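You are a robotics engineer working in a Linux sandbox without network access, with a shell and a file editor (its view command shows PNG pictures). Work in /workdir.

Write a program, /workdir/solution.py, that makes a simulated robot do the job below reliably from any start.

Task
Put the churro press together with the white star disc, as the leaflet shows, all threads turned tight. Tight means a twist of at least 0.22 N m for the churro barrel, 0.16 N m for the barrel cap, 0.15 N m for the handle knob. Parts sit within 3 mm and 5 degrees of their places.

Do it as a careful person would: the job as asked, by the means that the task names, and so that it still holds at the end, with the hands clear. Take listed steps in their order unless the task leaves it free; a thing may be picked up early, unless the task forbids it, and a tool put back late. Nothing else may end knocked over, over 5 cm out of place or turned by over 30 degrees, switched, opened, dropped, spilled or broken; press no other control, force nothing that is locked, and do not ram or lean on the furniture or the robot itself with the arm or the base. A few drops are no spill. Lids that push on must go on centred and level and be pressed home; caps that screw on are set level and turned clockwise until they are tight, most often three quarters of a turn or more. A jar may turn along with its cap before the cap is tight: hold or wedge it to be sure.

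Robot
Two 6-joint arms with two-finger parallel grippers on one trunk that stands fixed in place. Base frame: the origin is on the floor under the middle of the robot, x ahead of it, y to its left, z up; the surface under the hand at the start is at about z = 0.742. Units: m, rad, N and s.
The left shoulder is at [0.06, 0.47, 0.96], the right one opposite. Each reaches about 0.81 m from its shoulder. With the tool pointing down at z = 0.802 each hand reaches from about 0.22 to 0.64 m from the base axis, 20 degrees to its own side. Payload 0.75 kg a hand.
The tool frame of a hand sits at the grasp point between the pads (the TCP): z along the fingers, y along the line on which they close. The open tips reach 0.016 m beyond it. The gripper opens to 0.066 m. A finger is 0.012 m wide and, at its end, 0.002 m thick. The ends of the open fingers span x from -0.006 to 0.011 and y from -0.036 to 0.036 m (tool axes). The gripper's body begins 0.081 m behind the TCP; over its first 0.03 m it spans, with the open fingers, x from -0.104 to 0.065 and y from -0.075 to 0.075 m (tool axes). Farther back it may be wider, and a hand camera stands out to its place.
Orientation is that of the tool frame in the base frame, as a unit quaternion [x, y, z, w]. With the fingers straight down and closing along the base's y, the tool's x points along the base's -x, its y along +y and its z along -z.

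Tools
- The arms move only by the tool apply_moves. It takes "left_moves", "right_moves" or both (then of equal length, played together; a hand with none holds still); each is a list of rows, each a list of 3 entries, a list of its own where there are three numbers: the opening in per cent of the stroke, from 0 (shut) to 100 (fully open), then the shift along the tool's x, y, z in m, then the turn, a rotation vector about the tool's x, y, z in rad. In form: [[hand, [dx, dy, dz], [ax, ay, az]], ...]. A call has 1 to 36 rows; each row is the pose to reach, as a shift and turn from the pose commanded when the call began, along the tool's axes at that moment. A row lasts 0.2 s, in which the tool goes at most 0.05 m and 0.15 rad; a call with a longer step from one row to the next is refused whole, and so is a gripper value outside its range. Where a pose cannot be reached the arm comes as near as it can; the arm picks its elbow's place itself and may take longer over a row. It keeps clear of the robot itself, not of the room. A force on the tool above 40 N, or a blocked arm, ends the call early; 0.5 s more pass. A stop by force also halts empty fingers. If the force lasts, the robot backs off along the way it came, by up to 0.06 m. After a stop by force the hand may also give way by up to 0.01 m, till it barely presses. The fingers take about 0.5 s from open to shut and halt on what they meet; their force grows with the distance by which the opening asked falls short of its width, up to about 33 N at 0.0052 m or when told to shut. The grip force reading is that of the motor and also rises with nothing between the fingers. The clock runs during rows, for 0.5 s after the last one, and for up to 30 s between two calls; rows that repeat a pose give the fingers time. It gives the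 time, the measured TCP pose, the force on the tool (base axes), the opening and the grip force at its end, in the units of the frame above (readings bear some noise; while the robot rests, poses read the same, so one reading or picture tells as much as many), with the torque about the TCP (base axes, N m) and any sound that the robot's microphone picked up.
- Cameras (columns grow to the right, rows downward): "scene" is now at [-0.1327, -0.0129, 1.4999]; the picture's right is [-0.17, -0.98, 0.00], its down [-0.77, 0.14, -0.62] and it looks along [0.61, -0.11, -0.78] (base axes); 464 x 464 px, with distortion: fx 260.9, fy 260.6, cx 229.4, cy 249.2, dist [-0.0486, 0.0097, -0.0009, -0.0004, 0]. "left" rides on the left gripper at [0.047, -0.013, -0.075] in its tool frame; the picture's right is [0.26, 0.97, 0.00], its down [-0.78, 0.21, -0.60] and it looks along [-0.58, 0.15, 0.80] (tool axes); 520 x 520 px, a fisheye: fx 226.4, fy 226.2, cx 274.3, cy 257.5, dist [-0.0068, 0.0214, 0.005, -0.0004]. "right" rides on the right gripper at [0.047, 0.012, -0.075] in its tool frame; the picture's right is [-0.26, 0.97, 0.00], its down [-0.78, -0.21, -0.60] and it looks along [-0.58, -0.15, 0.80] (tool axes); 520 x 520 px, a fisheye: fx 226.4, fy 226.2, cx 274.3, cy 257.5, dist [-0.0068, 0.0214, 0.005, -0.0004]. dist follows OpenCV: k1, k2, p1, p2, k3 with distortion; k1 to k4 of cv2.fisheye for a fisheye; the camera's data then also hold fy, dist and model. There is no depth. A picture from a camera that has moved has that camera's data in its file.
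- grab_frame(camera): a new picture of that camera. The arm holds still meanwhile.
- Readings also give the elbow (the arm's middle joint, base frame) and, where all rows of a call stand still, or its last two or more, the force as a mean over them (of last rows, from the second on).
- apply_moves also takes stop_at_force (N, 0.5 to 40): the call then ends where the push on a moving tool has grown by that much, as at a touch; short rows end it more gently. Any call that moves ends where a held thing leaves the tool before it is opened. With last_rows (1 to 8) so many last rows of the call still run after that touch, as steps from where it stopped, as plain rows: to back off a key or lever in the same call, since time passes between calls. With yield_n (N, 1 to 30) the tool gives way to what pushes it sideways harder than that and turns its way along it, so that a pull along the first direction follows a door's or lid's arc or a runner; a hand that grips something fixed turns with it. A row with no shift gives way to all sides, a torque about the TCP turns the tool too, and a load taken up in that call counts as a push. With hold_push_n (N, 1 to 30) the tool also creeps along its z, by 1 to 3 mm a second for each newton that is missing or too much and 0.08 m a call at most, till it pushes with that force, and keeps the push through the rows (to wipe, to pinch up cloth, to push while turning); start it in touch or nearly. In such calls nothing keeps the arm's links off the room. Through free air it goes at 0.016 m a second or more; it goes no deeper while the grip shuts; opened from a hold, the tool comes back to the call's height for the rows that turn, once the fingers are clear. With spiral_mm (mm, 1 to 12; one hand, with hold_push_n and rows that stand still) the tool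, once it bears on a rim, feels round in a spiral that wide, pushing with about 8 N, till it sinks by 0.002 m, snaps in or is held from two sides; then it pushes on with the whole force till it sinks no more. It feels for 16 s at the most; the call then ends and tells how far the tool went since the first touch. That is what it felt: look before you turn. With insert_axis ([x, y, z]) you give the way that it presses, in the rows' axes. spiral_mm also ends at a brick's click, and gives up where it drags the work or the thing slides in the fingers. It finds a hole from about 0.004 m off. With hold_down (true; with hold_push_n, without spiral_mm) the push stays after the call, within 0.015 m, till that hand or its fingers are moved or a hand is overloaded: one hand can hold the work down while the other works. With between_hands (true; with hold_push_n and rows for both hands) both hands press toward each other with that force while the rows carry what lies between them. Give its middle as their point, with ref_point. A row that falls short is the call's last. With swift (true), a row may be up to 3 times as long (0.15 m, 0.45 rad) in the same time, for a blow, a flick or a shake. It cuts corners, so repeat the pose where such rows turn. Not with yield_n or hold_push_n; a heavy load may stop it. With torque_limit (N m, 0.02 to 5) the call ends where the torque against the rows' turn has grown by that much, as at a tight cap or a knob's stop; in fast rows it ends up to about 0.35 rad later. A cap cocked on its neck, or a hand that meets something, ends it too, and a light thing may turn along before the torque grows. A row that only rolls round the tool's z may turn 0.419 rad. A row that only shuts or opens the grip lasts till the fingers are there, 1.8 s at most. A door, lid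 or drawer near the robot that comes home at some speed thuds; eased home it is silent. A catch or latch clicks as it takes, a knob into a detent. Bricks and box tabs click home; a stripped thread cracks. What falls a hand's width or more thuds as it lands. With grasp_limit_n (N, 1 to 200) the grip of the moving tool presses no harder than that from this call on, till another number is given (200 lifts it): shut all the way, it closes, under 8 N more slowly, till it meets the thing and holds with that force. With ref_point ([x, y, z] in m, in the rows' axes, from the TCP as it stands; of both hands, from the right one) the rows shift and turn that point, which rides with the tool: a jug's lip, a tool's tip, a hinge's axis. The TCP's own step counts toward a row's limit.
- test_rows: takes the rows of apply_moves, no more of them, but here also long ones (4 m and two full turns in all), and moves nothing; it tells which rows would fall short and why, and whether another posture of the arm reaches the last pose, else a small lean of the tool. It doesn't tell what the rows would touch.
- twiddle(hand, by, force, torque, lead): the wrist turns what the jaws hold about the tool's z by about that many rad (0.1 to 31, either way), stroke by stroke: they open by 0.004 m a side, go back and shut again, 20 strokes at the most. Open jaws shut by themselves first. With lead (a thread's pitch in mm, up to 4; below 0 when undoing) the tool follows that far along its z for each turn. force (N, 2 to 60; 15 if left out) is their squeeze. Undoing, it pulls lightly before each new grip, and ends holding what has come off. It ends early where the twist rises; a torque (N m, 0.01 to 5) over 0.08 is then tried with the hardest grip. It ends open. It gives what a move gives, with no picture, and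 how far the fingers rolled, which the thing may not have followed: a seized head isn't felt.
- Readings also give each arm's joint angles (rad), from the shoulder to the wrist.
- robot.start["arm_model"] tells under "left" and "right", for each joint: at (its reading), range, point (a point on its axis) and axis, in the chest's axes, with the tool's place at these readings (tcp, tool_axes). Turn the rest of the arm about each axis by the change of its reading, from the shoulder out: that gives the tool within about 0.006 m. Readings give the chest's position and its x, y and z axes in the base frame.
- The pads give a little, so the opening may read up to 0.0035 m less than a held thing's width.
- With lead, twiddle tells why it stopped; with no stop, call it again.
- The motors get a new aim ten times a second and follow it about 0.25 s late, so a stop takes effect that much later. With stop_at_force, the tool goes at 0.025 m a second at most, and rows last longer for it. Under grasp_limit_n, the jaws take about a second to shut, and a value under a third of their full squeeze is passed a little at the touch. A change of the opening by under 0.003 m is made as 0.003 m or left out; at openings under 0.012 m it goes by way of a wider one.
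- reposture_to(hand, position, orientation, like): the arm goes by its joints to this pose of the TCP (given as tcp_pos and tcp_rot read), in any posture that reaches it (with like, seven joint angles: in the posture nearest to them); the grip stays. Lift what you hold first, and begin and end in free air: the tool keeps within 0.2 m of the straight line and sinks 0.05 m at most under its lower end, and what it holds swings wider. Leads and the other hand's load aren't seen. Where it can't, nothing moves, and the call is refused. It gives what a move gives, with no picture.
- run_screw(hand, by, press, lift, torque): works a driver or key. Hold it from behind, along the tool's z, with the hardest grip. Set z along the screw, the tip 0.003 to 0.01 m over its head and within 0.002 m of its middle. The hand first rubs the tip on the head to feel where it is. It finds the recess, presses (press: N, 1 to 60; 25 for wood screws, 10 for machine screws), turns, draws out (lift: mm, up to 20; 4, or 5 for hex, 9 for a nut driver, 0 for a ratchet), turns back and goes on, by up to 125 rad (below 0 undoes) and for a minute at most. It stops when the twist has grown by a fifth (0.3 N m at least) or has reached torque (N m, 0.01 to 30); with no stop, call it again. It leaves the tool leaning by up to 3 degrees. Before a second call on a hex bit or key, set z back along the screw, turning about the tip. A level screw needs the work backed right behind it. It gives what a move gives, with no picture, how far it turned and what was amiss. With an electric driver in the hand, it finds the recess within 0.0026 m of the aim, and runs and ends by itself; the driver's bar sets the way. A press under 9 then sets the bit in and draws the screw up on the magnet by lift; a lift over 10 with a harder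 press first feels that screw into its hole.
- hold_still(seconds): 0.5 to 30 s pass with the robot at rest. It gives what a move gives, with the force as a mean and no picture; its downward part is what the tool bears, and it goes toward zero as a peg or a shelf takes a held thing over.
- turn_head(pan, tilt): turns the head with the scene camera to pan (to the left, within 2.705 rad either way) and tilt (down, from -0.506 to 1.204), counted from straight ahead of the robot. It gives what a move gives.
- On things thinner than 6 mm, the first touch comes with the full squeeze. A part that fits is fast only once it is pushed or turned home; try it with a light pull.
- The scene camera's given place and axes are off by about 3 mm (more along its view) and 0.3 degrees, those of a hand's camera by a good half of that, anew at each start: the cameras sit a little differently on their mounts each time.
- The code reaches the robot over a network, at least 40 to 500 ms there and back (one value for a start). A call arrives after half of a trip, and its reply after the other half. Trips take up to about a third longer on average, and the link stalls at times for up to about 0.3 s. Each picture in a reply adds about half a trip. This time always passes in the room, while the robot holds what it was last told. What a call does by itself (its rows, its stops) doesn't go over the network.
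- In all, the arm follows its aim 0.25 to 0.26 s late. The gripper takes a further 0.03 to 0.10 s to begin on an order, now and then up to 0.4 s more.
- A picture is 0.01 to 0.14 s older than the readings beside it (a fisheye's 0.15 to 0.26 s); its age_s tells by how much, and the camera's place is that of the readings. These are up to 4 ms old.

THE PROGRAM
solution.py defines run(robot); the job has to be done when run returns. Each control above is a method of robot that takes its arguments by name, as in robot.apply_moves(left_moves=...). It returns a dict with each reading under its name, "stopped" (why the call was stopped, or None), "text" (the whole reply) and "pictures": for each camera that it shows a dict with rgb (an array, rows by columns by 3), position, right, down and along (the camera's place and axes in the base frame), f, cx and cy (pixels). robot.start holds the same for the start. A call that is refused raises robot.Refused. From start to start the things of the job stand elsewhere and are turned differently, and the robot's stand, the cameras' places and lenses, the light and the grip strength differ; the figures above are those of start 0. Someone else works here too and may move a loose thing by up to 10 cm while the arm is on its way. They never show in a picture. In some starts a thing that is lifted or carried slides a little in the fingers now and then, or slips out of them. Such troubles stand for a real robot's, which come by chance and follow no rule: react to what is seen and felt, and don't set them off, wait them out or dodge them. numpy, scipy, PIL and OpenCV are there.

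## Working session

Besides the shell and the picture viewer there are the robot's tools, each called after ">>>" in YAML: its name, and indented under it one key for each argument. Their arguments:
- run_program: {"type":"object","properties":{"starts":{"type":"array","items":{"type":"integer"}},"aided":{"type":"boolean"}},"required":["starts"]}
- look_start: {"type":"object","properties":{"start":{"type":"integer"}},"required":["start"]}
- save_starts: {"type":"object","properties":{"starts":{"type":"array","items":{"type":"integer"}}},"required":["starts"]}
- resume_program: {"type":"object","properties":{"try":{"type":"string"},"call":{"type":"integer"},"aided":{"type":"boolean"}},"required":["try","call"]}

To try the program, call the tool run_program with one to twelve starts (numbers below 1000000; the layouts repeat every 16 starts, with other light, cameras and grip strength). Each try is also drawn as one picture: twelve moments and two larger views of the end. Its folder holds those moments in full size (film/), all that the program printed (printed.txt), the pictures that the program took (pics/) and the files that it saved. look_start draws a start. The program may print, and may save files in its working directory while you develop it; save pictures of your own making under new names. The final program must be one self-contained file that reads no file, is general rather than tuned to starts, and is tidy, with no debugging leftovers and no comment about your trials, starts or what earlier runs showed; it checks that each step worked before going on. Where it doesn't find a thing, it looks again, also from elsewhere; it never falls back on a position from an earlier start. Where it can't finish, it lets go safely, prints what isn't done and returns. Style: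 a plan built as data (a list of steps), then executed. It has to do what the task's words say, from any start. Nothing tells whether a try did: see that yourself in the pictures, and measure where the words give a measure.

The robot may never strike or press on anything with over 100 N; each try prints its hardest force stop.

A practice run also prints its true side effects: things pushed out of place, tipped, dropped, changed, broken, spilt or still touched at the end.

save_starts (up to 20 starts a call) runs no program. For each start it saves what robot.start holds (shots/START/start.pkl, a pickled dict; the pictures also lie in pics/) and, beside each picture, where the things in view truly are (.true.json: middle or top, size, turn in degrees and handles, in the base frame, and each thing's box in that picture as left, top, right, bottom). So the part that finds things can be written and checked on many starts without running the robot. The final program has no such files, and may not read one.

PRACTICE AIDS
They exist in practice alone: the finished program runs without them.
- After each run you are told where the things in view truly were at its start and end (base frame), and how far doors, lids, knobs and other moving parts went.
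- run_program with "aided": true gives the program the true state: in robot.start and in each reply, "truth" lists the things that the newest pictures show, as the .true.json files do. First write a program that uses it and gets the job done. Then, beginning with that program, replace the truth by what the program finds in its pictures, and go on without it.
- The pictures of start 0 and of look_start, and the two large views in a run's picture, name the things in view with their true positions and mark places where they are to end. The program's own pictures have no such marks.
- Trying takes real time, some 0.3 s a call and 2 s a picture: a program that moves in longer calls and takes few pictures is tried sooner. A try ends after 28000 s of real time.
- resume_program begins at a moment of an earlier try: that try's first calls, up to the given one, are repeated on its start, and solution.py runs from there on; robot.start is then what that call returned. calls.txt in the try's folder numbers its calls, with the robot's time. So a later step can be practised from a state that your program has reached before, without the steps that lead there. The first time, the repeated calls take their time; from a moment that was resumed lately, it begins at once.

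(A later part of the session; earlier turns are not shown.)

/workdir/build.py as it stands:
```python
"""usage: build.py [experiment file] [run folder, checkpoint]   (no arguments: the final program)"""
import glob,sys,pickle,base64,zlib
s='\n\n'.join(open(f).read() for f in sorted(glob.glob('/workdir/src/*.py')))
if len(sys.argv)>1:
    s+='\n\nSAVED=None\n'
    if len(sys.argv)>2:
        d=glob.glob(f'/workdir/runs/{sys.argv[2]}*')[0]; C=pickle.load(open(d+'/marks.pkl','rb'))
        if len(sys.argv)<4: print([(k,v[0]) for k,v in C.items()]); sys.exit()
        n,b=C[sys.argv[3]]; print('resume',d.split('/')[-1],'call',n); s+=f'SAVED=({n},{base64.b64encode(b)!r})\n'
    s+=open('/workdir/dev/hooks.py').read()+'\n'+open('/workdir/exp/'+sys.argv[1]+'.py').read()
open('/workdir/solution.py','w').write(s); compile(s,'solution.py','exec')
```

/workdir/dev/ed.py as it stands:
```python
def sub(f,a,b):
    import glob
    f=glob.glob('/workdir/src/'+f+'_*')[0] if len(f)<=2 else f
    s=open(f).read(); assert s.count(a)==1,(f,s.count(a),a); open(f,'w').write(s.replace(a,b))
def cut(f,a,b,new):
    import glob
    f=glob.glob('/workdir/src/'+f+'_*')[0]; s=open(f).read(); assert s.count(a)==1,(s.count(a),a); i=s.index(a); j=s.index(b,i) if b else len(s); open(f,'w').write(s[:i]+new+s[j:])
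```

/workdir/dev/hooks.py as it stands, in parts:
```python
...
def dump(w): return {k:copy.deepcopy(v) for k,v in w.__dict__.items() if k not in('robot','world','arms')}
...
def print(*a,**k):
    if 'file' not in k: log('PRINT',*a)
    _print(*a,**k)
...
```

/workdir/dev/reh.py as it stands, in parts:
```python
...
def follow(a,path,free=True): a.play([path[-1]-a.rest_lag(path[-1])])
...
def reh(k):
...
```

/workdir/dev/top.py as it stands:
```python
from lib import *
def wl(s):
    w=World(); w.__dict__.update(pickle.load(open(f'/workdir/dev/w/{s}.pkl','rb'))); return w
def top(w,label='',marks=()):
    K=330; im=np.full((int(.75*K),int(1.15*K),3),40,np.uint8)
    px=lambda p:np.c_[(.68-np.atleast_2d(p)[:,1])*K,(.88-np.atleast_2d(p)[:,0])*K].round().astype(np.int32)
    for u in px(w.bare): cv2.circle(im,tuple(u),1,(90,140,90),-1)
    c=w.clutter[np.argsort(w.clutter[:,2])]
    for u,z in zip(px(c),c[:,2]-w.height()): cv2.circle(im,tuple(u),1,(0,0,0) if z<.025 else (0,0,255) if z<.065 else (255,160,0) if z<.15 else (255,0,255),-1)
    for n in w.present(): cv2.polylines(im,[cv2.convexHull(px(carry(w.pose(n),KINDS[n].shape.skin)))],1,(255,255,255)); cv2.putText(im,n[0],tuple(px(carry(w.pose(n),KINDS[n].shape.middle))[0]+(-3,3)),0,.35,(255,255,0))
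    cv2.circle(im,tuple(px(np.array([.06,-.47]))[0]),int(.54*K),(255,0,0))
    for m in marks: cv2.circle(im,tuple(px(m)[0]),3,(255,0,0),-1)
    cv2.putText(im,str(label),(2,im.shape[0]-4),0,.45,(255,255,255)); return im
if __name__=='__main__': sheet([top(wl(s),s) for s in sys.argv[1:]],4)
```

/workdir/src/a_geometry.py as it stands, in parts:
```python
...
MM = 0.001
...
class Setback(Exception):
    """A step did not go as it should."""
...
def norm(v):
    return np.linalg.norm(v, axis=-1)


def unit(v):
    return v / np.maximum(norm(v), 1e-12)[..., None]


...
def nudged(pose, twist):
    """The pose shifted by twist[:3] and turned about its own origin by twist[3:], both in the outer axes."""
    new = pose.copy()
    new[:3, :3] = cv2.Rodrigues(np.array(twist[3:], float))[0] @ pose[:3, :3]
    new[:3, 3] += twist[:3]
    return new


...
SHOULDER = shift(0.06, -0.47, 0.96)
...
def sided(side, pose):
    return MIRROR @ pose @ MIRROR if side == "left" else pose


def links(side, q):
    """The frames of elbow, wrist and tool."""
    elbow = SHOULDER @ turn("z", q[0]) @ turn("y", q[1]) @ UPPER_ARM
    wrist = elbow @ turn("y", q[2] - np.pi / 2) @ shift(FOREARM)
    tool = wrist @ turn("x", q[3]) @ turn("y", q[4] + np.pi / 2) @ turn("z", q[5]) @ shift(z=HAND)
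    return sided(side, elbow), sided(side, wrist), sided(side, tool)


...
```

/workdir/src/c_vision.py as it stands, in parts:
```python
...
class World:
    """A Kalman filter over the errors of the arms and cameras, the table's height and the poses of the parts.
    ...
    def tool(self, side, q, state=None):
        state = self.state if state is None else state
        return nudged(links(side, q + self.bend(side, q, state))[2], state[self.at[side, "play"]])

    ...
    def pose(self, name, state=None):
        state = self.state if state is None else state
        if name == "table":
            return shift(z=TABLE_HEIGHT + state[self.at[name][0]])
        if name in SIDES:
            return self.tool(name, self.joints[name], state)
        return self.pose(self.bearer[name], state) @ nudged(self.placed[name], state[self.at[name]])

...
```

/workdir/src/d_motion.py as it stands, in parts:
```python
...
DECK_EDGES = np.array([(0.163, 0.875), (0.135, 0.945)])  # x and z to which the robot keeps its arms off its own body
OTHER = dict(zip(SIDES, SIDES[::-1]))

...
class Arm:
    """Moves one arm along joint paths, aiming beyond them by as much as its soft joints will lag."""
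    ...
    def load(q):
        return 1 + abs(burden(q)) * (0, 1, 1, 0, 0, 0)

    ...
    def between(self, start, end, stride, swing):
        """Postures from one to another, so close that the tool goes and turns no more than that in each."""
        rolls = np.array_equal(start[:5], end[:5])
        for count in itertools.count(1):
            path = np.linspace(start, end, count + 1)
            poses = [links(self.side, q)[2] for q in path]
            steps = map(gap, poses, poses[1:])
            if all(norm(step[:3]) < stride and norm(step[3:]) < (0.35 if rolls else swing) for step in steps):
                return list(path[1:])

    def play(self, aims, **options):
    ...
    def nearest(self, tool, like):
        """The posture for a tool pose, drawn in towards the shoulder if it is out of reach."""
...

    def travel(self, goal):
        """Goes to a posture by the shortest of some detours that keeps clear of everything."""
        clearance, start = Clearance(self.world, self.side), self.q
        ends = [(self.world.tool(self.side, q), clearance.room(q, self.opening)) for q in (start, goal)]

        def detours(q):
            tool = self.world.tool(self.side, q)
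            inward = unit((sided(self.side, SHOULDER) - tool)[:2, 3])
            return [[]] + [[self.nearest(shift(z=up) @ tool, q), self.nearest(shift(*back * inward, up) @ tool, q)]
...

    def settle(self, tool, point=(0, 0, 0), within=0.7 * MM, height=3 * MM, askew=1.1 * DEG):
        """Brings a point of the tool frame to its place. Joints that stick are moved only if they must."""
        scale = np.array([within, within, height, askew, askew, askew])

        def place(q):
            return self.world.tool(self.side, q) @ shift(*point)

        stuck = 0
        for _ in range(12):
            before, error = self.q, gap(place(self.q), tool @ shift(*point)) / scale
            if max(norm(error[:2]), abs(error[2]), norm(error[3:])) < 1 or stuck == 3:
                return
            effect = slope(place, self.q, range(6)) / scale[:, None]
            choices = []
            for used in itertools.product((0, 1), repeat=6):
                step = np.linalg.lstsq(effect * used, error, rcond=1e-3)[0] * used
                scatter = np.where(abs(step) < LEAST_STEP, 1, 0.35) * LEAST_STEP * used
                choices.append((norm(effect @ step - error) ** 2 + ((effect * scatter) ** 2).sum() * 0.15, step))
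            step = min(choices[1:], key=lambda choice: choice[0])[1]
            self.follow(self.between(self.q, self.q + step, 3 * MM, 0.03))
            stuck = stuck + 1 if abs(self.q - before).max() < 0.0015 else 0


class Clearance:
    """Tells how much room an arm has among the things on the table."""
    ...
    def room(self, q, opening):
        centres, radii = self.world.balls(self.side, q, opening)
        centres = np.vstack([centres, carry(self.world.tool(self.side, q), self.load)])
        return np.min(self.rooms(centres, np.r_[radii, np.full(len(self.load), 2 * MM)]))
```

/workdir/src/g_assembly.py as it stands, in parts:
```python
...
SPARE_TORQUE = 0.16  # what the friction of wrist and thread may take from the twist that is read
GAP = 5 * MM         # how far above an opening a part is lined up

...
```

```bash
cd /workdir; cat src/f_handling.py; cat dev/hooks.py exp/all.py
```

```text
# ---------------------------------------------------------------- handling

PARKED = postures("right", shift(0.25, -0.52, 1.08) @ DOWN)[0]
# From where the hands look over the table, round by round: x, y (for the right hand), roll and pitch of the tool.
VANTAGES = [[(0.33, -0.16, 0, 0.2), (0.42, -0.12, 1.5, 0), (0.46, -0.16, -1.5, 0.1), (0.38, -0.05, 2.9, 0.3)],
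            [(0.3, -0.28, -2.4, 0.2), (0.5, -0.28, 2.4, 0.3), (0.52, -0.05, 2.9, 0.6), (0.3, 0.04, 0.8, 0.4)]]


class Workshop:
    """The robot at its table: looks, takes parts and sets them down."""

    def __init__(self, robot):
        self.robot, self.world = robot, World()
        self.world.read(robot.start)
        self.arms = {side: Arm(robot, self.world, side) for side in SIDES}

    def snap(self, camera):
        picture = self.world.picture(camera, self.robot.grab_frame(camera=camera)["pictures"][camera])
        if camera in SIDES and self.arms[camera].gape and self.world.pose(camera)[2, 2] < -0.8:
            self.world.learn_mount(picture)
        return picture

    def look(self, camera, names=None, sought=()):
        return self.world.learn(self.snap(camera), names, sought)

    def park(self, side):
        if abs(self.arms[side].q - PARKED)[:3].max() > 0.1:
            self.arms[side].travel(PARKED)

    def survey(self):
        """Looks over the whole table until the places of all parts are known."""
        world = self.world
        for side in SIDES:
            self.park(side)
        self.robot.turn_head(pan=0, tilt=0.9)
        survey = Survey(world, [self.snap("scene")])
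        if not world.bearer:
            survey.find(LANDMARKS, slice(1))
        level = max([1.0] + [carry(world.pose(name), KINDS[name].shape.hull)[:, 2].max() + 0.07
                             for name in world.present() if world.root(name) == "table"])
        for vantages in VANTAGES:
            for side in (side for side in SIDES if not world.borne(side)):
                self.arms[side].gape = STROKE
                for x, y, roll, pitch in vantages:
                    tool = shift(x, y, level) @ turn("z", 0.9) @ turn("y", -pitch) @ DOWN @ turn("z", roll)
                    self.arms[side].travel(postures("right", tool)[0])
                    survey.pictures.append(self.snap(side))
                self.park(side)
            survey.revise()
            lacking = [name for name in KINDS if KINDS[name].grips and name not in world.present()]
            if not lacking:
                return
        raise Setback(f"not to be found: {', '.join(lacking)}")

    def holder(self, name):
        return self.arms[self.world.root(name)]

    def clasps(self, arm, name):
        """Whether the fingers are as far apart as that part is wide."""
        return -4.5 * MM < arm.opening - KINDS[name].width < 3 * MM

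    def confirm(self, side, name):
        support = self.look(side, sought=[name])
        if max(support.get(part, 0) for part in (name, *self.world.borne(name))) < SEEN:
            raise Setback(f"the {name} is not where it should be")

    def pick(self, name, hold, lift=35 * MM):
        world, arm, kind = self.world, self.arms[hold.side], KINDS[name]
        self.park(OTHER[hold.side])
        ways = stances(Clearance(world, hold.side, (name, *world.borne(name))), name, world.pose(name), hold.grasp(kind))
        if not ways:
            raise Setback(f"there is no room to take the {name}")
        arm.gape = min(kind.width + (12 if kind.wall else 22) * MM, STROKE)
        away, grasp = standoff(ways[0].tool), inverse(world.pose(name)) @ ways[0].tool
        arm.travel(arm.nearest(shift(*away) @ ways[0].tool, ways[0].q))
        for share in (0.45, 0):
            world.unsettle(name, 2 * MM)
            self.confirm(hold.side, name)
            tool = shift(*share * away) @ world.pose(name) @ grasp
            arm.glide(tool)
        arm.settle(tool, within=1.2 * MM, height=max(MM, kind.bite / 3))
        arm.grip(0, 10 if kind.wall else 200)
        if not self.clasps(arm, name):
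            raise Setback(f"the fingers missed the {name}")
        pose = world.relative(name, hold.side)
        world.put(name, hold.side, arm.tool @ shift(y=-carry(pose, (0, 0, hold.height))[1] - hold.aside) @ pose)
        world.loosen(name, (MM, 0.4 * MM, MM), np.array([1.5, 3, 1.5]) * (3 if kind.wall else 1) * DEG, hold.pad(kind))
        arm.glide(shift(z=lift) @ arm.tool)
        self.confirm(hold.side, name)

    def let_go(self, name, by=8 * MM):
        self.holder(name).grip(KINDS[name].width + 2 * by)

    def hover(self, name, pose, lift, without=()):
        """Brings a held part to that height above a pose. Gives the pose, turned about its axis as suits the arm."""
        arm = self.holder(name)
        grasp = inverse(self.world.relative(name, arm.side))
        ways = stances(Clearance(self.world, arm.side, without, alone=True), name, pose, grasp, lift)
        if not ways:
            raise Setback(f"the {name} cannot be brought to its place as it is held")
        arm.travel(arm.nearest(shift(z=lift) @ ways[0].tool, ways[0].q))
        return ways[0].tool @ inverse(grasp)

    def tool_for(self, name, pose):
        return pose @ inverse(self.world.relative(name, self.world.root(name)))

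    def set_down(self, name, pose):
        world, arm = self.world, self.holder(name)
        level = -(KINDS[name].shape.points @ pose[2, :3]).min()
        pose = self.hover(name, shift(z=world.height() + level - pose[2, 3]) @ pose, 25 * MM)
        self.look(arm.side, sought=[name])
        pose[2, 3] = world.height() + level
        arm.glide(shift(z=-3 * MM) @ self.tool_for(name, pose), 3 * MM, free=False)
        pose[:2, 3] = world.pose(name)[:2, 3]
        arm.ease()
        self.let_go(name)
        world.lay(name, pose, 2 * MM)
        arm.glide(shift(*standoff(arm.tool)) @ arm.tool)
        self.confirm(arm.side, name)

    def fetch(self, name, wanted):
        """Gets a part into one of the wanted holds, setting it down on the way if need be."""
        for _ in range(5):
            hold, station = route(self.world, name, wanted) or (None, None)
            if hold is None:
                break
            self.pick(name, hold)
            if station is None:
                return
            self.set_down(name, station)
        raise Setback(f"no hand gets the hold on the {name} that it needs")

    def empty_hands(self):
        world = self.world
        for side, name in [(side, name) for side in SIDES for name in world.borne(side)[:1]]:
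            clearance, grasp = Clearance(world, side, alone=True), inverse(world.relative(name, side))
            places = (pose for tilt in (0, *KINDS[name].rests) for poses in berths(world, name, tilt, remoteness)
                      for pose in poses if stances(clearance, name, pose, grasp, 25 * MM))
            pose = next(places, None)
            if pose is None:
                raise Setback(f"there is no place for the {name}")
            self.set_down(name, pose)
# ---- dev hooks
import sys,pickle,zlib,base64,traceback,copy,time
np.set_printoptions(suppress=True,linewidth=220,precision=2)
LOGF=open('log.txt','w'); MARKS={}; SHOTS=[]; CALLS=[]
class Spy:
    n=0
    def __init__(s,r): s.r=r; s.start=r.start; s.Refused=r.Refused; s.truth={}; s.note(r.start)
    def note(s,rep):
        for t in rep.get('truth') or []:
            if 'size' in t: s.truth[t['name']]=t
    def __getattr__(s,k):
        f=getattr(s.r,k)
        def g(**a):
            try: rep=f(**a)
            except s.Refused as e:
                Spy.n+=1; log('REFUSED',k,e); raise
            Spy.n+=1; s.note(rep)
            CALLS.append((Spy.n,k,a,{x:y for x,y in rep.items() if x not in('pictures',)}))
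            extra=[l for l in rep.get('text','').split('\n') if not l.startswith(('t:','left_','right_','chest','head','left joints','right joints','truth'))]
            if extra and k!='grab_frame': log('  >',k,' | '.join(extra)[:400])
            return rep
        return g
def log(*a): print(Spy.n,*a,file=LOGF,flush=True)
def dump(w): return {k:copy.deepcopy(v) for k,v in w.__dict__.items() if k not in('robot','world','arms')}
TN={'board':'disc board','ribbon disc':'ribbon disc','star disc':'star disc','ring':'sealing ring','foot':'churro press foot','barrel':'churro barrel','plunger':'plunger','cap':'barrel cap','handle':'cross handle','knob':'handle knob'}
_pic=World.picture
def _picture(w,camera,shot):
    SHOTS.append(dict(n=Spy.n,png=cv2.imencode('.png',shot['rgb'])[1],camera=camera,shot={k:v for k,v in shot.items() if k!='rgb'},world=zlib.compress(pickle.dumps(dump(w)),1),truth=copy.deepcopy(SPY.truth)))
    return _pic(w,camera,shot)
World.picture=_picture
def mark(name,shop):
    MARKS[name]=(Spy.n,zlib.compress(pickle.dumps((dump(shop),dump(shop.world),{s:dump(a) for s,a in shop.arms.items()})))); log('MARK',name)
def restore(robot,cls):
    a,b,c=pickle.loads(zlib.decompress(base64.b64decode(SAVED[1]))); Spy.n=SAVED[0]
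    shop=cls.__new__(cls); shop.__dict__.update(a); shop.robot=robot; shop.world=World(); shop.world.__dict__.update(b); shop.arms={}
    for s in SIDES:
        x=shop.arms[s]=Arm.__new__(Arm); x.__dict__.update(c[s]); x.robot=robot; x.world=shop.world
    log('restored',abs(shop.world.joints['right']-np.delete(robot.start['right_joint angles'],2)).max() if 'right_joint angles' in robot.start else '')
    return shop
_run=globals().get('run')
def run(robot):
    global SPY
    SPY=Spy(robot); t0=time.process_time()
    try: main(SPY)
    except Exception: e=traceback.format_exc(); log(e); print(e[-150:])
    finally:
        log('cpu',time.process_time()-t0)
        pickle.dump(MARKS,open('marks.pkl','wb')); pickle.dump(SHOTS,open('shots.pkl','wb')); pickle.dump(CALLS,open('calls.pkl','wb'))
U=np.array([1e3]*3+[1/DEG]*3)
def tpose(n,t):
    return shift(*t['centre'])@turn('z',t['yaw']*DEG+(n=='board')*np.pi/2)@turn('y',t['tilt']*DEG)@shift(*-KINDS[n].shape.middle)
def terr(w,n):
    t=SPY.truth.get(TN[n])
    return '' if t is None else '[%.0f %.0f %.0f]'%tuple((carry(w.pose(n),KINDS[n].shape.middle)-t['centre'])*1e3)
def tr(n):
    t=SPY.truth[TN[n]]; return f"{n} {t['centre']} yaw {t['yaw']} tilt {t['tilt']}"
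_learn=World.learn
def learn(w,p,*a):
    r=_learn(w,p,*a)
    if sys._getframe(1).f_code.co_name=='study': return r
    log('  see',p.camera[0],'h%.1f'%(w.height()*1e3),' '.join(f'{n[:4]}:{v:.2f}{terr(w,n)}' for n,v in r.items())); return r
World.learn=learn
def F(a):
    r=a.reply; f=np.r_[r.get(a.side+'_mean force',r[a.side+'_wrist_force']),r[a.side+'_torque']]; J=slope(lambda x:links(a.side,x)[2],a.q,range(6))
    return f"F {f} tau {J.T@f} lag {((a.q-a.aim-a.rest_lag(a.q))*1e3).round(0)}"
def traced(cls,f,after=None):
    g=getattr(cls,f)
    def h(s,*a,**k):
        log(f.upper(),*[x for x in a if isinstance(x,(str,Hold))],*[x[:3,3] for x in a if f=='set_down' and isinstance(x,np.ndarray)]); r=g(s,*a,**k)
        if after: log('  =',*after(s,*a))
        return r
    setattr(cls,f,h)
traced(Workshop,'pick',lambda s,n,h,*a:(s.arms[h.side].opening,tr(n))); traced(Workshop,'set_down')
traced(Job,'line_up',lambda s,n,like,base,h:(gap(s.above(base,h,like),s.world.pose(n))*U,tr(n),tr(base)))
traced(Job,'check_seated',lambda s,side,n:(gap(shift(z=s.level(n)),s.world.relative(n,SEATS[n].base))[:3]*1e3,tr(n),tr(SEATS[n].base)))
traced(Job,'steady')

traced(Job,'recover'); traced(Workshop,'survey',lambda s:[n[:4]+terr(s.world,n) for n in s.world.present()])
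_print=print
def print(*a,**k):
    if 'file' not in k: log('PRINT',*a)
    _print(*a,**k)
def whole(robot,stop=None):
    s=restore(robot,Job) if SAVED else Job(robot)
    for f in {f for f,n in PLAN}:
        def g(s,n,f=f,o=getattr(Job,f)):
            if sys._getframe(1).f_code.co_name=='execute':
                k=PLAN.index((f,n))
                if f'{k}' not in MARKS: mark(f'{k}',s)
                log('STEP',k,f,n,'t',CALLS[-1][3].get('t') if CALLS else 0,'real',round(time.time()-T0))
            o(s,n)
        setattr(Job,f,g)
    execute(s,PLAN[:stop]); s.stand_back(); print('done',len(s.done),'calls',Spy.n); s.snap('scene')
    for n in ['foot',*SEATS]: log('END',tr(n))
T0=time.time()
ATTEMPTS=3
def main(robot): whole(robot)
```

```bash
cd /workdir/dev; PYTHONPATH=. python - <<'E'
from ed import *
sub('g','GAP = 5 * MM ','FIRST_TURN = 1.5     # how far a thread is turned by the grip that brought it\nGAP = 5 * MM ')
E
cat reh.py; (python reh.py r2 r6 r17 r19 > /tmp/a.txt 2>&1 &  python reh.py r22 w8 w28 w20 > /tmp/b.txt 2>&1; wait); cat /tmp/a.txt /tmp/b.txt | cut -c1-400
```

```text
"""kinematic rehearsal of the plan: reh.py w16 t3 ..."""
import lib
from lib import *
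from top import wl,top
OUT=[]
lib.log=lambda *a:OUT.append('roll%.1f'%(a[2]-a[1])) if a[0]=='roll' and a[2]-a[1]<5 else None
lib.tr=lib.F=lambda *a:''
def play(a,aims,**o):
    a.aim=np.clip(aims[-1],JOINT_LOW,JOINT_HIGH); a.world.joints[a.side]=a.aim+a.rest_lag(a.aim); a.world.opening[a.side]=a.gape or a.wid
Arm.play=play; Arm.rest=lambda a:setattr(a,'aim',a.q-a.rest_lag(a.q)); Arm.wid=.007
def follow(a,path,free=True): a.play([path[-1]-a.rest_lag(path[-1])])
Arm.follow=follow
class R(Job):
    def __init__(s,w):
        s.world=w; s.fitted=set(); s.steadied=None; s.wound={}; s.place=WORKPLACE; s.robot=type('r',(),{'start':{}}); s.arms={x:Arm(s.robot,w,x) for x in SIDES}
        for x in SIDES: w.joints[x]=PARKED.copy()
    def look(s,c,*a,**k): return {n:1 for n in KINDS}
    def clasps(s,a,n): a.wid=s.world.opening[a.side]=KINDS[n].width; return True
    def pick(s,n,h,*a): OUT.append(f'{n[:4]}:{h.side[0]}{h.tilt/DEG:.0f}'); Job.pick(s,n,h,*a)
    def set_down(s,n,p): OUT[-1]+='>'; Job.set_down(s,n,p)
    def sink(s,n,p): s.holder(n).glide(s.tool_for(n,p)); return 0
    def stroke(s,n,last): s.arms['right'].roll_to(last); return True
    def check_seated(s,*a): pass
    def square_up(s,n): s.arms['right'].wid=.007; Job.square_up(s,n)
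def reh(k):
    OUT.clear(); t0=time.time()
    if k[0]=='w': w=wl(k[1:])
    elif k[0]=='r':
        rng=np.random.default_rng(int(k[1:])); w=wl(rng.choice(sorted(os.listdir('w')))[:-4]); N=['barrel','foot','plunger','handle','cap','knob']; C=np.array([w.middle(n)[:2] for n in N])
        for n in N: w.lose(n)
        for n,c in zip(N,rng.permutation(C)):
            while 1:
                p=shift(*(c+rng.normal(size=2)*.03),w.height())@turn('z',rng.uniform(0,6.28))@KINDS[n].resting(KINDS[n].rests[0]); P=carry(p,KINDS[n].shape.hull)[:,:2]; m=P.mean(0)
                if .27<m[0]<.63 and cKDTree(np.vstack([w.clutter]+[carry(w.pose(o),KINDS[o].shape.skin) for o in w.present()])[:,:2]).query(P)[0].min()>.03 and cKDTree(w.bare).query(P)[0].max()<.004: break
                if rng.random()<.02: c=C[rng.integers(6)]+rng.normal(size=2)*.05
            w.lay(n,p,.001)
    else:
        w=tworld(int(k[1:]))
    s=R(w); im=top(w,k)
    try:
        for f,n in PLAN:
            getattr(s,f)(n)
            if f=='site': OUT.append('|%.2f,%.2f|'%tuple(w.pose('foot')[:2,3])); im=top(w,k)
        for x in SIDES: s.park(x)
    except Setback as e: OUT.append(f'FAIL {f} {n}: {e}')
    print(k,*OUT,round(time.time()-t0),flush=True); return im[40:,130:]
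if __name__=='__main__':
    from multiprocessing import Pool
    sheet(Pool(2).map(reh,sys.argv[1:] or ['w'+f[:-4] for f in sorted(os.listdir('w'))],1),5)
r2 cap:r0> knob:l-45> knob:r0> foot:r-15> |0.38,-0.15| star:l-30 ring:l-30 barr:l60> barr:r0 FAIL tighten barrel: the left arm finds no clear way 74
r6 knob:l-15> knob:r0> foot:r0> |0.34,-0.08| star:l-15 ring:l15 barr:r-60> barr:r0 roll0.5 plun:l-30 cap:r-15> cap:r0 hand:r15> hand:r0 knob:r0 89
r17 cap:r0> foot:r-15> |0.28,-0.07| star:l15 ring:l0 barr:l-75> barr:r0 roll0.5 plun:r-15 FAIL put_on plunger: the left arm finds no clear way 47
r19 hand:l15> foot:r-30> |0.35,-0.15| star:l-30 ring:l30 barr:r-90> barr:r0 roll0.5 plun:r0 cap:r-30> cap:r0 hand:r0 knob:r0 50
r22 foot:r0> |0.32,-0.04| star:l0 ring:l0 barr:l-75> barr:r0 roll0.5 plun:r-15 cap:r-15> cap:r0 hand:l0> hand:r0 knob:r-30 FAIL put_on knob: the right arm finds no clear way 66
w8 foot:r0> |0.33,-0.07| star:l-15 ring:l-15 barr:r-90> barr:r0 roll0.5 plun:l-30 cap:r0 hand:r0 knob:r0 FAIL put_on knob: the right arm finds no clear way 75
w28 hand:l15> foot:l-15> |0.31,-0.06| star:l15 ring:l0 barr:l60> barr:r0 roll0.5 plun:r0 cap:r-15> cap:r0 hand:r-15> hand:r0 knob:r-30> knob:r0 50
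w20 |0.36,-0.04| star:l-15 ring:l0 barr:r45> barr:r0 roll0.5 plun:r-15 cap:r-30> cap:r0 hand:r0 knob:r-45> knob:r0 44
```

```bash
cd /workdir; sed -n 1,156p src/a_geometry.py; grep -n "def balls" -B2 -A16 src/c_vision.py; grep -n "BALLS" src/*.py | head
```

```text
"""Assembles the churro press with two arms.

The parts are found by fitting their outlines to the pictures. One Kalman filter keeps their poses together
with the errors of the arms and cameras, so every picture also calibrates the robot. PLAN, at the end of the
file, lists the steps of the leaflet; each is carried out, checked and, if need be, tried again.
"""
import collections
import copy
import itertools
from dataclasses import dataclass, field

import cv2
import numpy as np
from scipy import ndimage
from scipy.spatial import cKDTree
from scipy.spatial.distance import cdist
from scipy.spatial.transform import Rotation

MM = 0.001
DEG = np.pi / 180
UP = np.array([0.0, 0.0, 1.0])
SIDES = ("left", "right")


class Setback(Exception):
    """A step did not go as it should."""


# ---------------------------------------------------------------- poses (4 x 4 matrices)

def norm(v):
    return np.linalg.norm(v, axis=-1)


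def unit(v):
    return v / np.maximum(norm(v), 1e-12)[..., None]


def shift(x=0.0, y=0.0, z=0.0):
    pose = np.eye(4)
    pose[:3, 3] = x, y, z
    return pose


def turn(axis, angle):
    i, j = {"x": (1, 2), "y": (2, 0), "z": (0, 1)}[axis]
    pose = np.eye(4)
    pose[i, i] = pose[j, j] = np.cos(angle)
    pose[j, i] = np.sin(angle)
    pose[i, j] = -pose[j, i]
    return pose


def inverse(pose):
    back = np.eye(4)
    back[:3, :3] = pose[:3, :3].T
    back[:3, 3] = -pose[:3, 3] @ pose[:3, :3]
    return back


def carry(pose, points):
    return np.asarray(points) @ pose[:3, :3].T + pose[:3, 3]


def nudged(pose, twist):
    """The pose shifted by twist[:3] and turned about its own origin by twist[3:], both in the outer axes."""
    new = pose.copy()
    new[:3, :3] = cv2.Rodrigues(np.array(twist[3:], float))[0] @ pose[:3, :3]
    new[:3, 3] += twist[:3]
    return new


def gap(start, end):
    """The twist that nudges one pose into the other."""
    return np.r_[end[:3, 3] - start[:3, 3], Rotation.from_matrix(end[:3, :3] @ start[:3, :3].T).as_rotvec()]


def slope(function, x, entries):
    """How the pose function(x) moves with each of the given entries of x."""
    here, columns = function(x), np.zeros((6, len(x)))
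    for i in entries:
        near = x.copy()
        near[i] += 1e-6
        change = (function(near) - here) / 1e-6
        spin = change[:3, :3] @ here[:3, :3].T
        columns[:, i] = *change[:3, 3], spin[2, 1], spin[0, 2], spin[1, 0]
    return columns


def lean(pose):
    return np.arccos(np.clip(pose[2, 2], -1, 1))


def heading(pose):
    return np.arctan2(pose[1, 0], pose[0, 0])


def wrap(angle, period=2 * np.pi):
    return (angle + period / 2) % period - period / 2


def ramp(value, zero, one):
    return np.clip((value - zero) / (one - zero), 0, 1)


# ---------------------------------------------------------------- the arms (the left mirrors the right)

MIRROR = np.diag([1.0, -1.0, 1.0, 1.0])
DOWN = turn("y", np.pi)
SHOULDER = shift(0.06, -0.47, 0.96)
UPPER_ARM = shift(0.0595, 0, 0.3)
FOREARM, HAND = 0.3, 0.1997
JOINT_LOW = np.array([-3.054, -1.815, 0.035, -3.054, -1.832, -3.054])
JOINT_HIGH = np.array([3.054, 1.221, 3.106, 3.054, 2.199, 3.054])
STROKE = 0.0665


def sided(side, pose):
    return MIRROR @ pose @ MIRROR if side == "left" else pose


def links(side, q):
    """The frames of elbow, wrist and tool."""
    elbow = SHOULDER @ turn("z", q[0]) @ turn("y", q[1]) @ UPPER_ARM
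    wrist = elbow @ turn("y", q[2] - np.pi / 2) @ shift(FOREARM)
    tool = wrist @ turn("x", q[3]) @ turn("y", q[4] + np.pi / 2) @ turn("z", q[5]) @ shift(z=HAND)
    return sided(side, elbow), sided(side, wrist), sided(side, tool)


def postures(side, tool):
    """The joint angles that give a tool pose: one set for each way of bending the wrist, or none."""
    tool = sided(side, tool)
    wrist = tool[:3, 3] - HAND * tool[:3, 2] - SHOULDER[:3, 3]
    upper, crank = norm(UPPER_ARM[:3, 3]), np.arctan2(UPPER_ARM[0, 3], UPPER_ARM[2, 3])
    cosine = (wrist @ wrist - upper ** 2 - FOREARM ** 2) / (2 * upper * FOREARM)
    if abs(cosine) > 1:
        return []
    bend = np.arccos(cosine)
    waist, elbow = np.arctan2(wrist[1], wrist[0]), bend + crank
    shoulder = (np.arctan2(np.hypot(*wrist[:2]), wrist[2]) - crank
                - np.arctan2(FOREARM * np.sin(bend), upper + FOREARM * cosine))
    rest = turn("y", np.pi / 2 - shoulder - elbow) @ turn("z", -waist) @ tool
    found = []
    for way in (1, -1):
        roll, pitch = np.arctan2(way * rest[1, 2], -way * rest[2, 2]), way * np.arccos(np.clip(rest[0, 2], -1, 1))
        spin = heading(turn("y", -pitch - np.pi / 2) @ turn("x", -roll) @ rest)
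        found.append(np.array([waist, shoulder, elbow, roll, pitch, spin]))
    return found


def burden(q):
    """Roughly the torque of the arm's own weight on each joint."""
    forearm = q[1] + q[2] - np.pi / 2
    hand = 0.8 * (np.cos(forearm) * np.cos(q[4]) - np.sin(forearm) * np.sin(q[4]) * np.cos(q[3]))
    elbow = hand + 3.8 * np.cos(forearm)
    return np.array([0, elbow + 6.6 * np.sin(q[1] + 0.2), elbow, 0, hand, 0])
294-                cv2.fillConvexPoly(picture.clear, rim.round().astype(np.int32), 0)
295-
296:    def balls(self, side, q, opening):
297-        """The centres and radii of balls that fill an arm, the fingers first."""
298-        elbow, wrist, tool = links(side, q + self.bend(side, q))
299-        hand = hand_balls(side, opening)
300-        forearm = wrist[:3, 3] + np.linspace(0.1, 1, 10)[:, None] * (elbow[:3, 3] - wrist[:3, 3])
301-        centres = carry(nudged(tool, self.state[self.at[side, "play"]]), hand[:, :3])
302-        return np.vstack([centres, forearm]), np.r_[hand[:, 3], np.full(10, 38 * MM)]
303-
304-    def strike(self, eye, points, poses):
305-        """How far along the rays through the points the first of the parts is met, and its paint."""
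306-        depth, paint = np.full(len(points), np.inf), np.full(len(points), -1)
307-        for name, pose in poses.items():
308-            hit, colour = KINDS[name].shape.strike(pose, eye, points)
309-            depth, paint = np.minimum(depth, hit), np.where(hit < depth, colour, paint)
310-        return depth, paint
311-
312-    def outline(self, picture, name, poses):
src/c_vision.py:465:    finger = FINGER_BALLS + (0, opening / 2, 0, 0)
src/c_vision.py:466:    return np.vstack([finger, finger * (1, -1, 1, 1), BODY_BALLS * (1, -1 if side == "left" else 1, 1, 1)])
src/c_vision.py:469:FINGER_BALLS = MM * np.array(
src/c_vision.py:474:BODY_BALLS = MM * np.array(
src/e_grasps.py:4:FINGERS = 2 * len(FINGER_BALLS)
```

```bash
cd /workdir/dev; cat > dbg.py <<'E'
from reh import *
import pickle,traceback
o=Arm.travel
def travel(a,goal):
    try: o(a,goal)
    except Setback:
        pickle.dump((a.world.__dict__,a.side,goal),open(f'/tmp/fail_{K}.pkl','wb'))
        c=Clearance(a.world,a.side)
        print([f.name for f in traceback.extract_stack()][-6:],a.side,a.q,goal,a.tool[:3,3],a.world.tool(a.side,goal)[:3,3],c.room(a.q,a.opening),c.room(goal,a.opening), a.world.pose(OTHER[a.side])[:3,3]); raise
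Arm.travel=travel
def f(k):
    global K; K=k; reh(k)
from multiprocessing import Pool
Pool(2).map(f,sys.argv[1:],1)
E
python dbg.py r2 r17 r22 w8
```

```text
['bring', 'fetch', 'pick', 'pick', 'park', 'travel'] left [ 0.964  0.627  2.003 -0.979 -0.671  0.502] [-0.257 -0.535  2.002  0.     1.675 -0.257] [ 0.276 -0.002  0.805] [0.252 0.516 1.077] 7.022526775389212e-05 0.1584291189189749 [ 0.276 -0.072  0.959]
r17 cap:r0> foot:r-15> |0.28,-0.07| star:l15 ring:l0 barr:l-75> barr:r0 roll0.5 plun:r-15 FAIL put_on plunger: the left arm finds no clear way 25
['mapstar', 'f', 'reh', 'tighten', 'steady', 'travel'] left [-0.257 -0.536  2.002  0.     1.675 -0.257] [ 1.249  0.853  1.464  1.147 -0.409 -0.811] [0.253 0.528 1.07 ] [ 0.335 -0.107  0.799] 0.1532015391977941 0.018629211046950242 [ 0.376 -0.148  0.963]
r2 cap:r0> knob:l-45> knob:r0> foot:r-15> |0.38,-0.15| star:l-30 ring:l-30 barr:l60> barr:r0 FAIL tighten barrel: the left arm finds no clear way 35
['put_on', 'bring', 'fetch', 'pick', 'pick', 'travel'] right [ 1.035  0.512  1.003 -0.01   1.636  0.329] [ 0.811  0.955  0.999  0.52   0.935 -1.204] [ 0.317 -0.043  1.007] [0.429 0.029 0.796] 0.05723216509248631 0.015452454312935595 [0.252 0.516 1.077]
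r22 foot:r0> |0.32,-0.04| star:l0 ring:l0 barr:l-75> barr:r0 roll0.5 plun:r-15 cap:r-15> cap:r0 hand:l0> hand:r0 knob:r-30 FAIL put_on knob: the right arm finds no clear way 30
['put_on', 'bring', 'fetch', 'pick', 'pick', 'travel'] right [1.    0.44  1.14  0.005 1.509 0.133] [1.058 0.358 2.059 0.004 0.673 1.066] [ 0.329 -0.071  1.005] [ 0.243 -0.161  0.797] 0.05719692469900659 0.011643208076300898 [0.258 0.518 1.082]
w8 foot:r0> |0.33,-0.07| star:l-15 ring:l-15 barr:r-90> barr:r0 roll0.5 plun:l-30 cap:r0 hand:r0 knob:r0 FAIL put_on knob: the right arm finds no clear way 33
```

```bash
cd /workdir/dev; PYTHONPATH=. python - <<'E'
from ed import *
cut('d','    def travel(self, goal):','    def settle(','''    def waypoints(self, q):
        """Postures around one: above it, drawn back from it, and some at random."""
        tool, random = self.world.tool(self.side, q), np.random.default_rng(0)
        inward = unit((sided(self.side, SHOULDER) - tool)[:2, 3])
        twists = [np.r_[back * inward, up, 0, 0, 0] for back in (0, 0.1) for up in (0.04, 0.1, 0.17, 0.25)]
        twists += [size * (random.normal(size=6) * (0.1, 0.1, 0.07, 0.2, 0.2, 0.5) + (0, 0, 0.12, 0, 0, 0))
                   for size in np.linspace(0.2, 1.5, 30)]
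        return [self.nearest(nudged(tool, twist), q) for twist in twists]

    def travel(self, goal):
        """Goes to a posture by a short way that keeps clear of everything."""
        clearance = Clearance(self.world, self.side)
        ends = [(self.world.tool(self.side, q), clearance.room(q, self.opening)) for q in (self.q, goal)]

        def lack(q):
            tool = self.world.tool(self.side, q)
            wanted = min([25 * MM] + [room - MM + 0.25 * norm((tool - end)[:3, 3]) for end, room in ends])
            return max(wanted - clearance.room(q, self.opening), 0)

        def leg(a, b):
            return self.between(nodes[a], nodes[b], 25 * MM, 0.12)

        nodes = np.array([self.q, goal] + [q for q in self.waypoints(self.q) + self.waypoints(goal) if lack(q) < 5 * MM])
        costs = cdist(nodes * SWEEP, nodes * SWEEP) + 0.1
        checked = set()
        while True:
            lengths, onward = dijkstra(costs, indices=1, return_predecessors=True)
            if lengths[0] == np.inf:
                raise Setback(f"the {self.side} arm finds no clear way")
            legs = [(0, onward[0])]
            while legs[-1][1] != 1:
                legs.append((legs[-1][1], onward[legs[-1][1]]))
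            if checked.issuperset(legs):
                return self.follow([q for a, b in legs for q in leg(a, b)])
            for a, b in set(legs) - checked:
                worst = max(map(lack, leg(a, b)))
                costs[a, b] = costs[b, a] = costs[a, b] + (0.3 * worst / MM if worst < 12 * MM else np.inf)
                checked |= {(a, b), (b, a)}

''')
sub('d','OTHER = dict','SWEEP = np.array([3, 3, 2, 1, 1, 0.3])  # how much each joint counts towards the length of a way\nOTHER = dict')
sub('a','from scipy.spatial import','from scipy.sparse.csgraph import dijkstra\nfrom scipy.spatial import')
sub('d','''        for count in itertools.count(1):
            path = np.linspace(start, end, count + 1)
            poses = [links(self.side, q)[2] for q in path]
            steps = map(gap, poses, poses[1:])
            if all(norm(step[:3]) < stride and norm(step[3:]) < (0.35 if rolls else swing) for step in steps):
                return list(path[1:])
''','''        count = 1
        while True:
            path = np.linspace(start, end, count + 1)
            poses = [links(self.side, q)[2] for q in path]
            excess = max(max(norm(step[:3]) / stride, norm(step[3:]) / (0.35 if rolls else swing))
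                         for step in map(gap, poses, poses[1:]))
            if excess < 1:
                return list(path[1:])
            count = int(count * excess) + 1
''')
E
cat > t1.py <<'E'
from reh import *
import pickle
for k in 'r2 r17 r22 w8'.split():
    d,side,goal=pickle.load(open(f'/tmp/fail_{k}.pkl','rb')); w=World(); w.__dict__.update(d)
    a=Arm(type('r',(),{'start':{}}),w,side); c=Clearance(w,side)
    a.follow=lambda p:print(k,len(p),[round(c.room(q,a.opening)*1e3) for q in p])
    t=time.time()
    try: a.travel(goal)
    except Setback as e: print(k,e)
    print(time.time()-t)
E
python t1.py
```

```text
r2 39 [166, 179, 193, 207, 215, 220, 226, 231, 237, 243, 248, 252, 256, 260, 258, 256, 253, 236, 216, 197, 178, 160, 143, 127, 114, 102, 93, 82, 69, 60, 53, 39, 30, 25, 25, 30, 25, 25, 19]
0.40094685554504395
r17 51 [3, 9, 22, 24, 23, 30, 41, 45, 49, 50, 68, 81, 83, 81, 84, 93, 105, 119, 130, 143, 156, 171, 186, 200, 216, 220, 223, 227, 230, 233, 236, 236, 232, 228, 224, 220, 85, 73, 63, 55, 50, 50, 51, 56, 63, 73, 83, 94, 167, 162, 158]
1.3892121315002441
r22 26 [51, 50, 47, 42, 41, 40, 40, 44, 50, 57, 62, 51, 49, 42, 32, 36, 49, 41, 25, 28, 30, 33, 30, 24, 21, 15]
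1.049788475036621
w8 26 [56, 58, 57, 54, 56, 63, 75, 88, 82, 66, 65, 53, 47, 42, 33, 31, 35, 28, 21, 23, 21, 20, 21, 20, 15, 12]
1.15834641456604
```

```bash
cd /workdir/dev; python reh.py r2 r17 r22 w8 r3 r5 r7 r9 | cut -c1-300; cd ..; python build.py all
```

```text
r17 cap:r0> foot:r-15> |0.28,-0.07| star:l15 ring:l0 barr:l-75> barr:r0 roll0.5 plun:r-15 cap:r0 hand:r0 knob:r-30> knob:r0 27
r2 cap:r0> knob:l-45> knob:r0> foot:r-15> |0.38,-0.15| star:l-30 ring:l-30 barr:l60> barr:r0 roll0.5 plun:r-15 cap:r0 hand:r0 knob:r0 36
r22 foot:r0> |0.32,-0.04| star:l0 ring:l0 barr:l-75> barr:r0 roll0.5 plun:r-15 cap:r-15> cap:r0 hand:l0> hand:r0 knob:r-30> knob:r0 29
w8 foot:r0> |0.33,-0.07| star:l-15 ring:l-15 barr:r-90> barr:r0 roll0.5 plun:l-30 cap:r0 hand:r0 knob:r0 34
r3 foot:l-45> |0.35,-0.09| star:l-15 ring:l-15 barr:l-60> barr:r0 roll0.5 plun:r-15 cap:r0 hand:r30> hand:r0 knob:r0 22
r5 foot:r0> |0.31,-0.05| star:l0 ring:l0 barr:r60> barr:r0 roll0.5 plun:r0 cap:r0 hand:r0 knob:r-30> knob:r0 22
r7 foot:r0> |0.32,-0.06| star:l-15 ring:l0 barr:r-60> barr:r0 roll0.5 plun:r-15 cap:r0 hand:r-30> hand:r0 knob:r0 24
r9 cap:l0> hand:r15> knob:r15> foot:l-15> |0.34,-0.07| star:l-15 ring:l15 barr:r-75> barr:r0 roll0.5 plun:l-30 cap:r0 hand:r-15> hand:r0 knob:r0 25
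```

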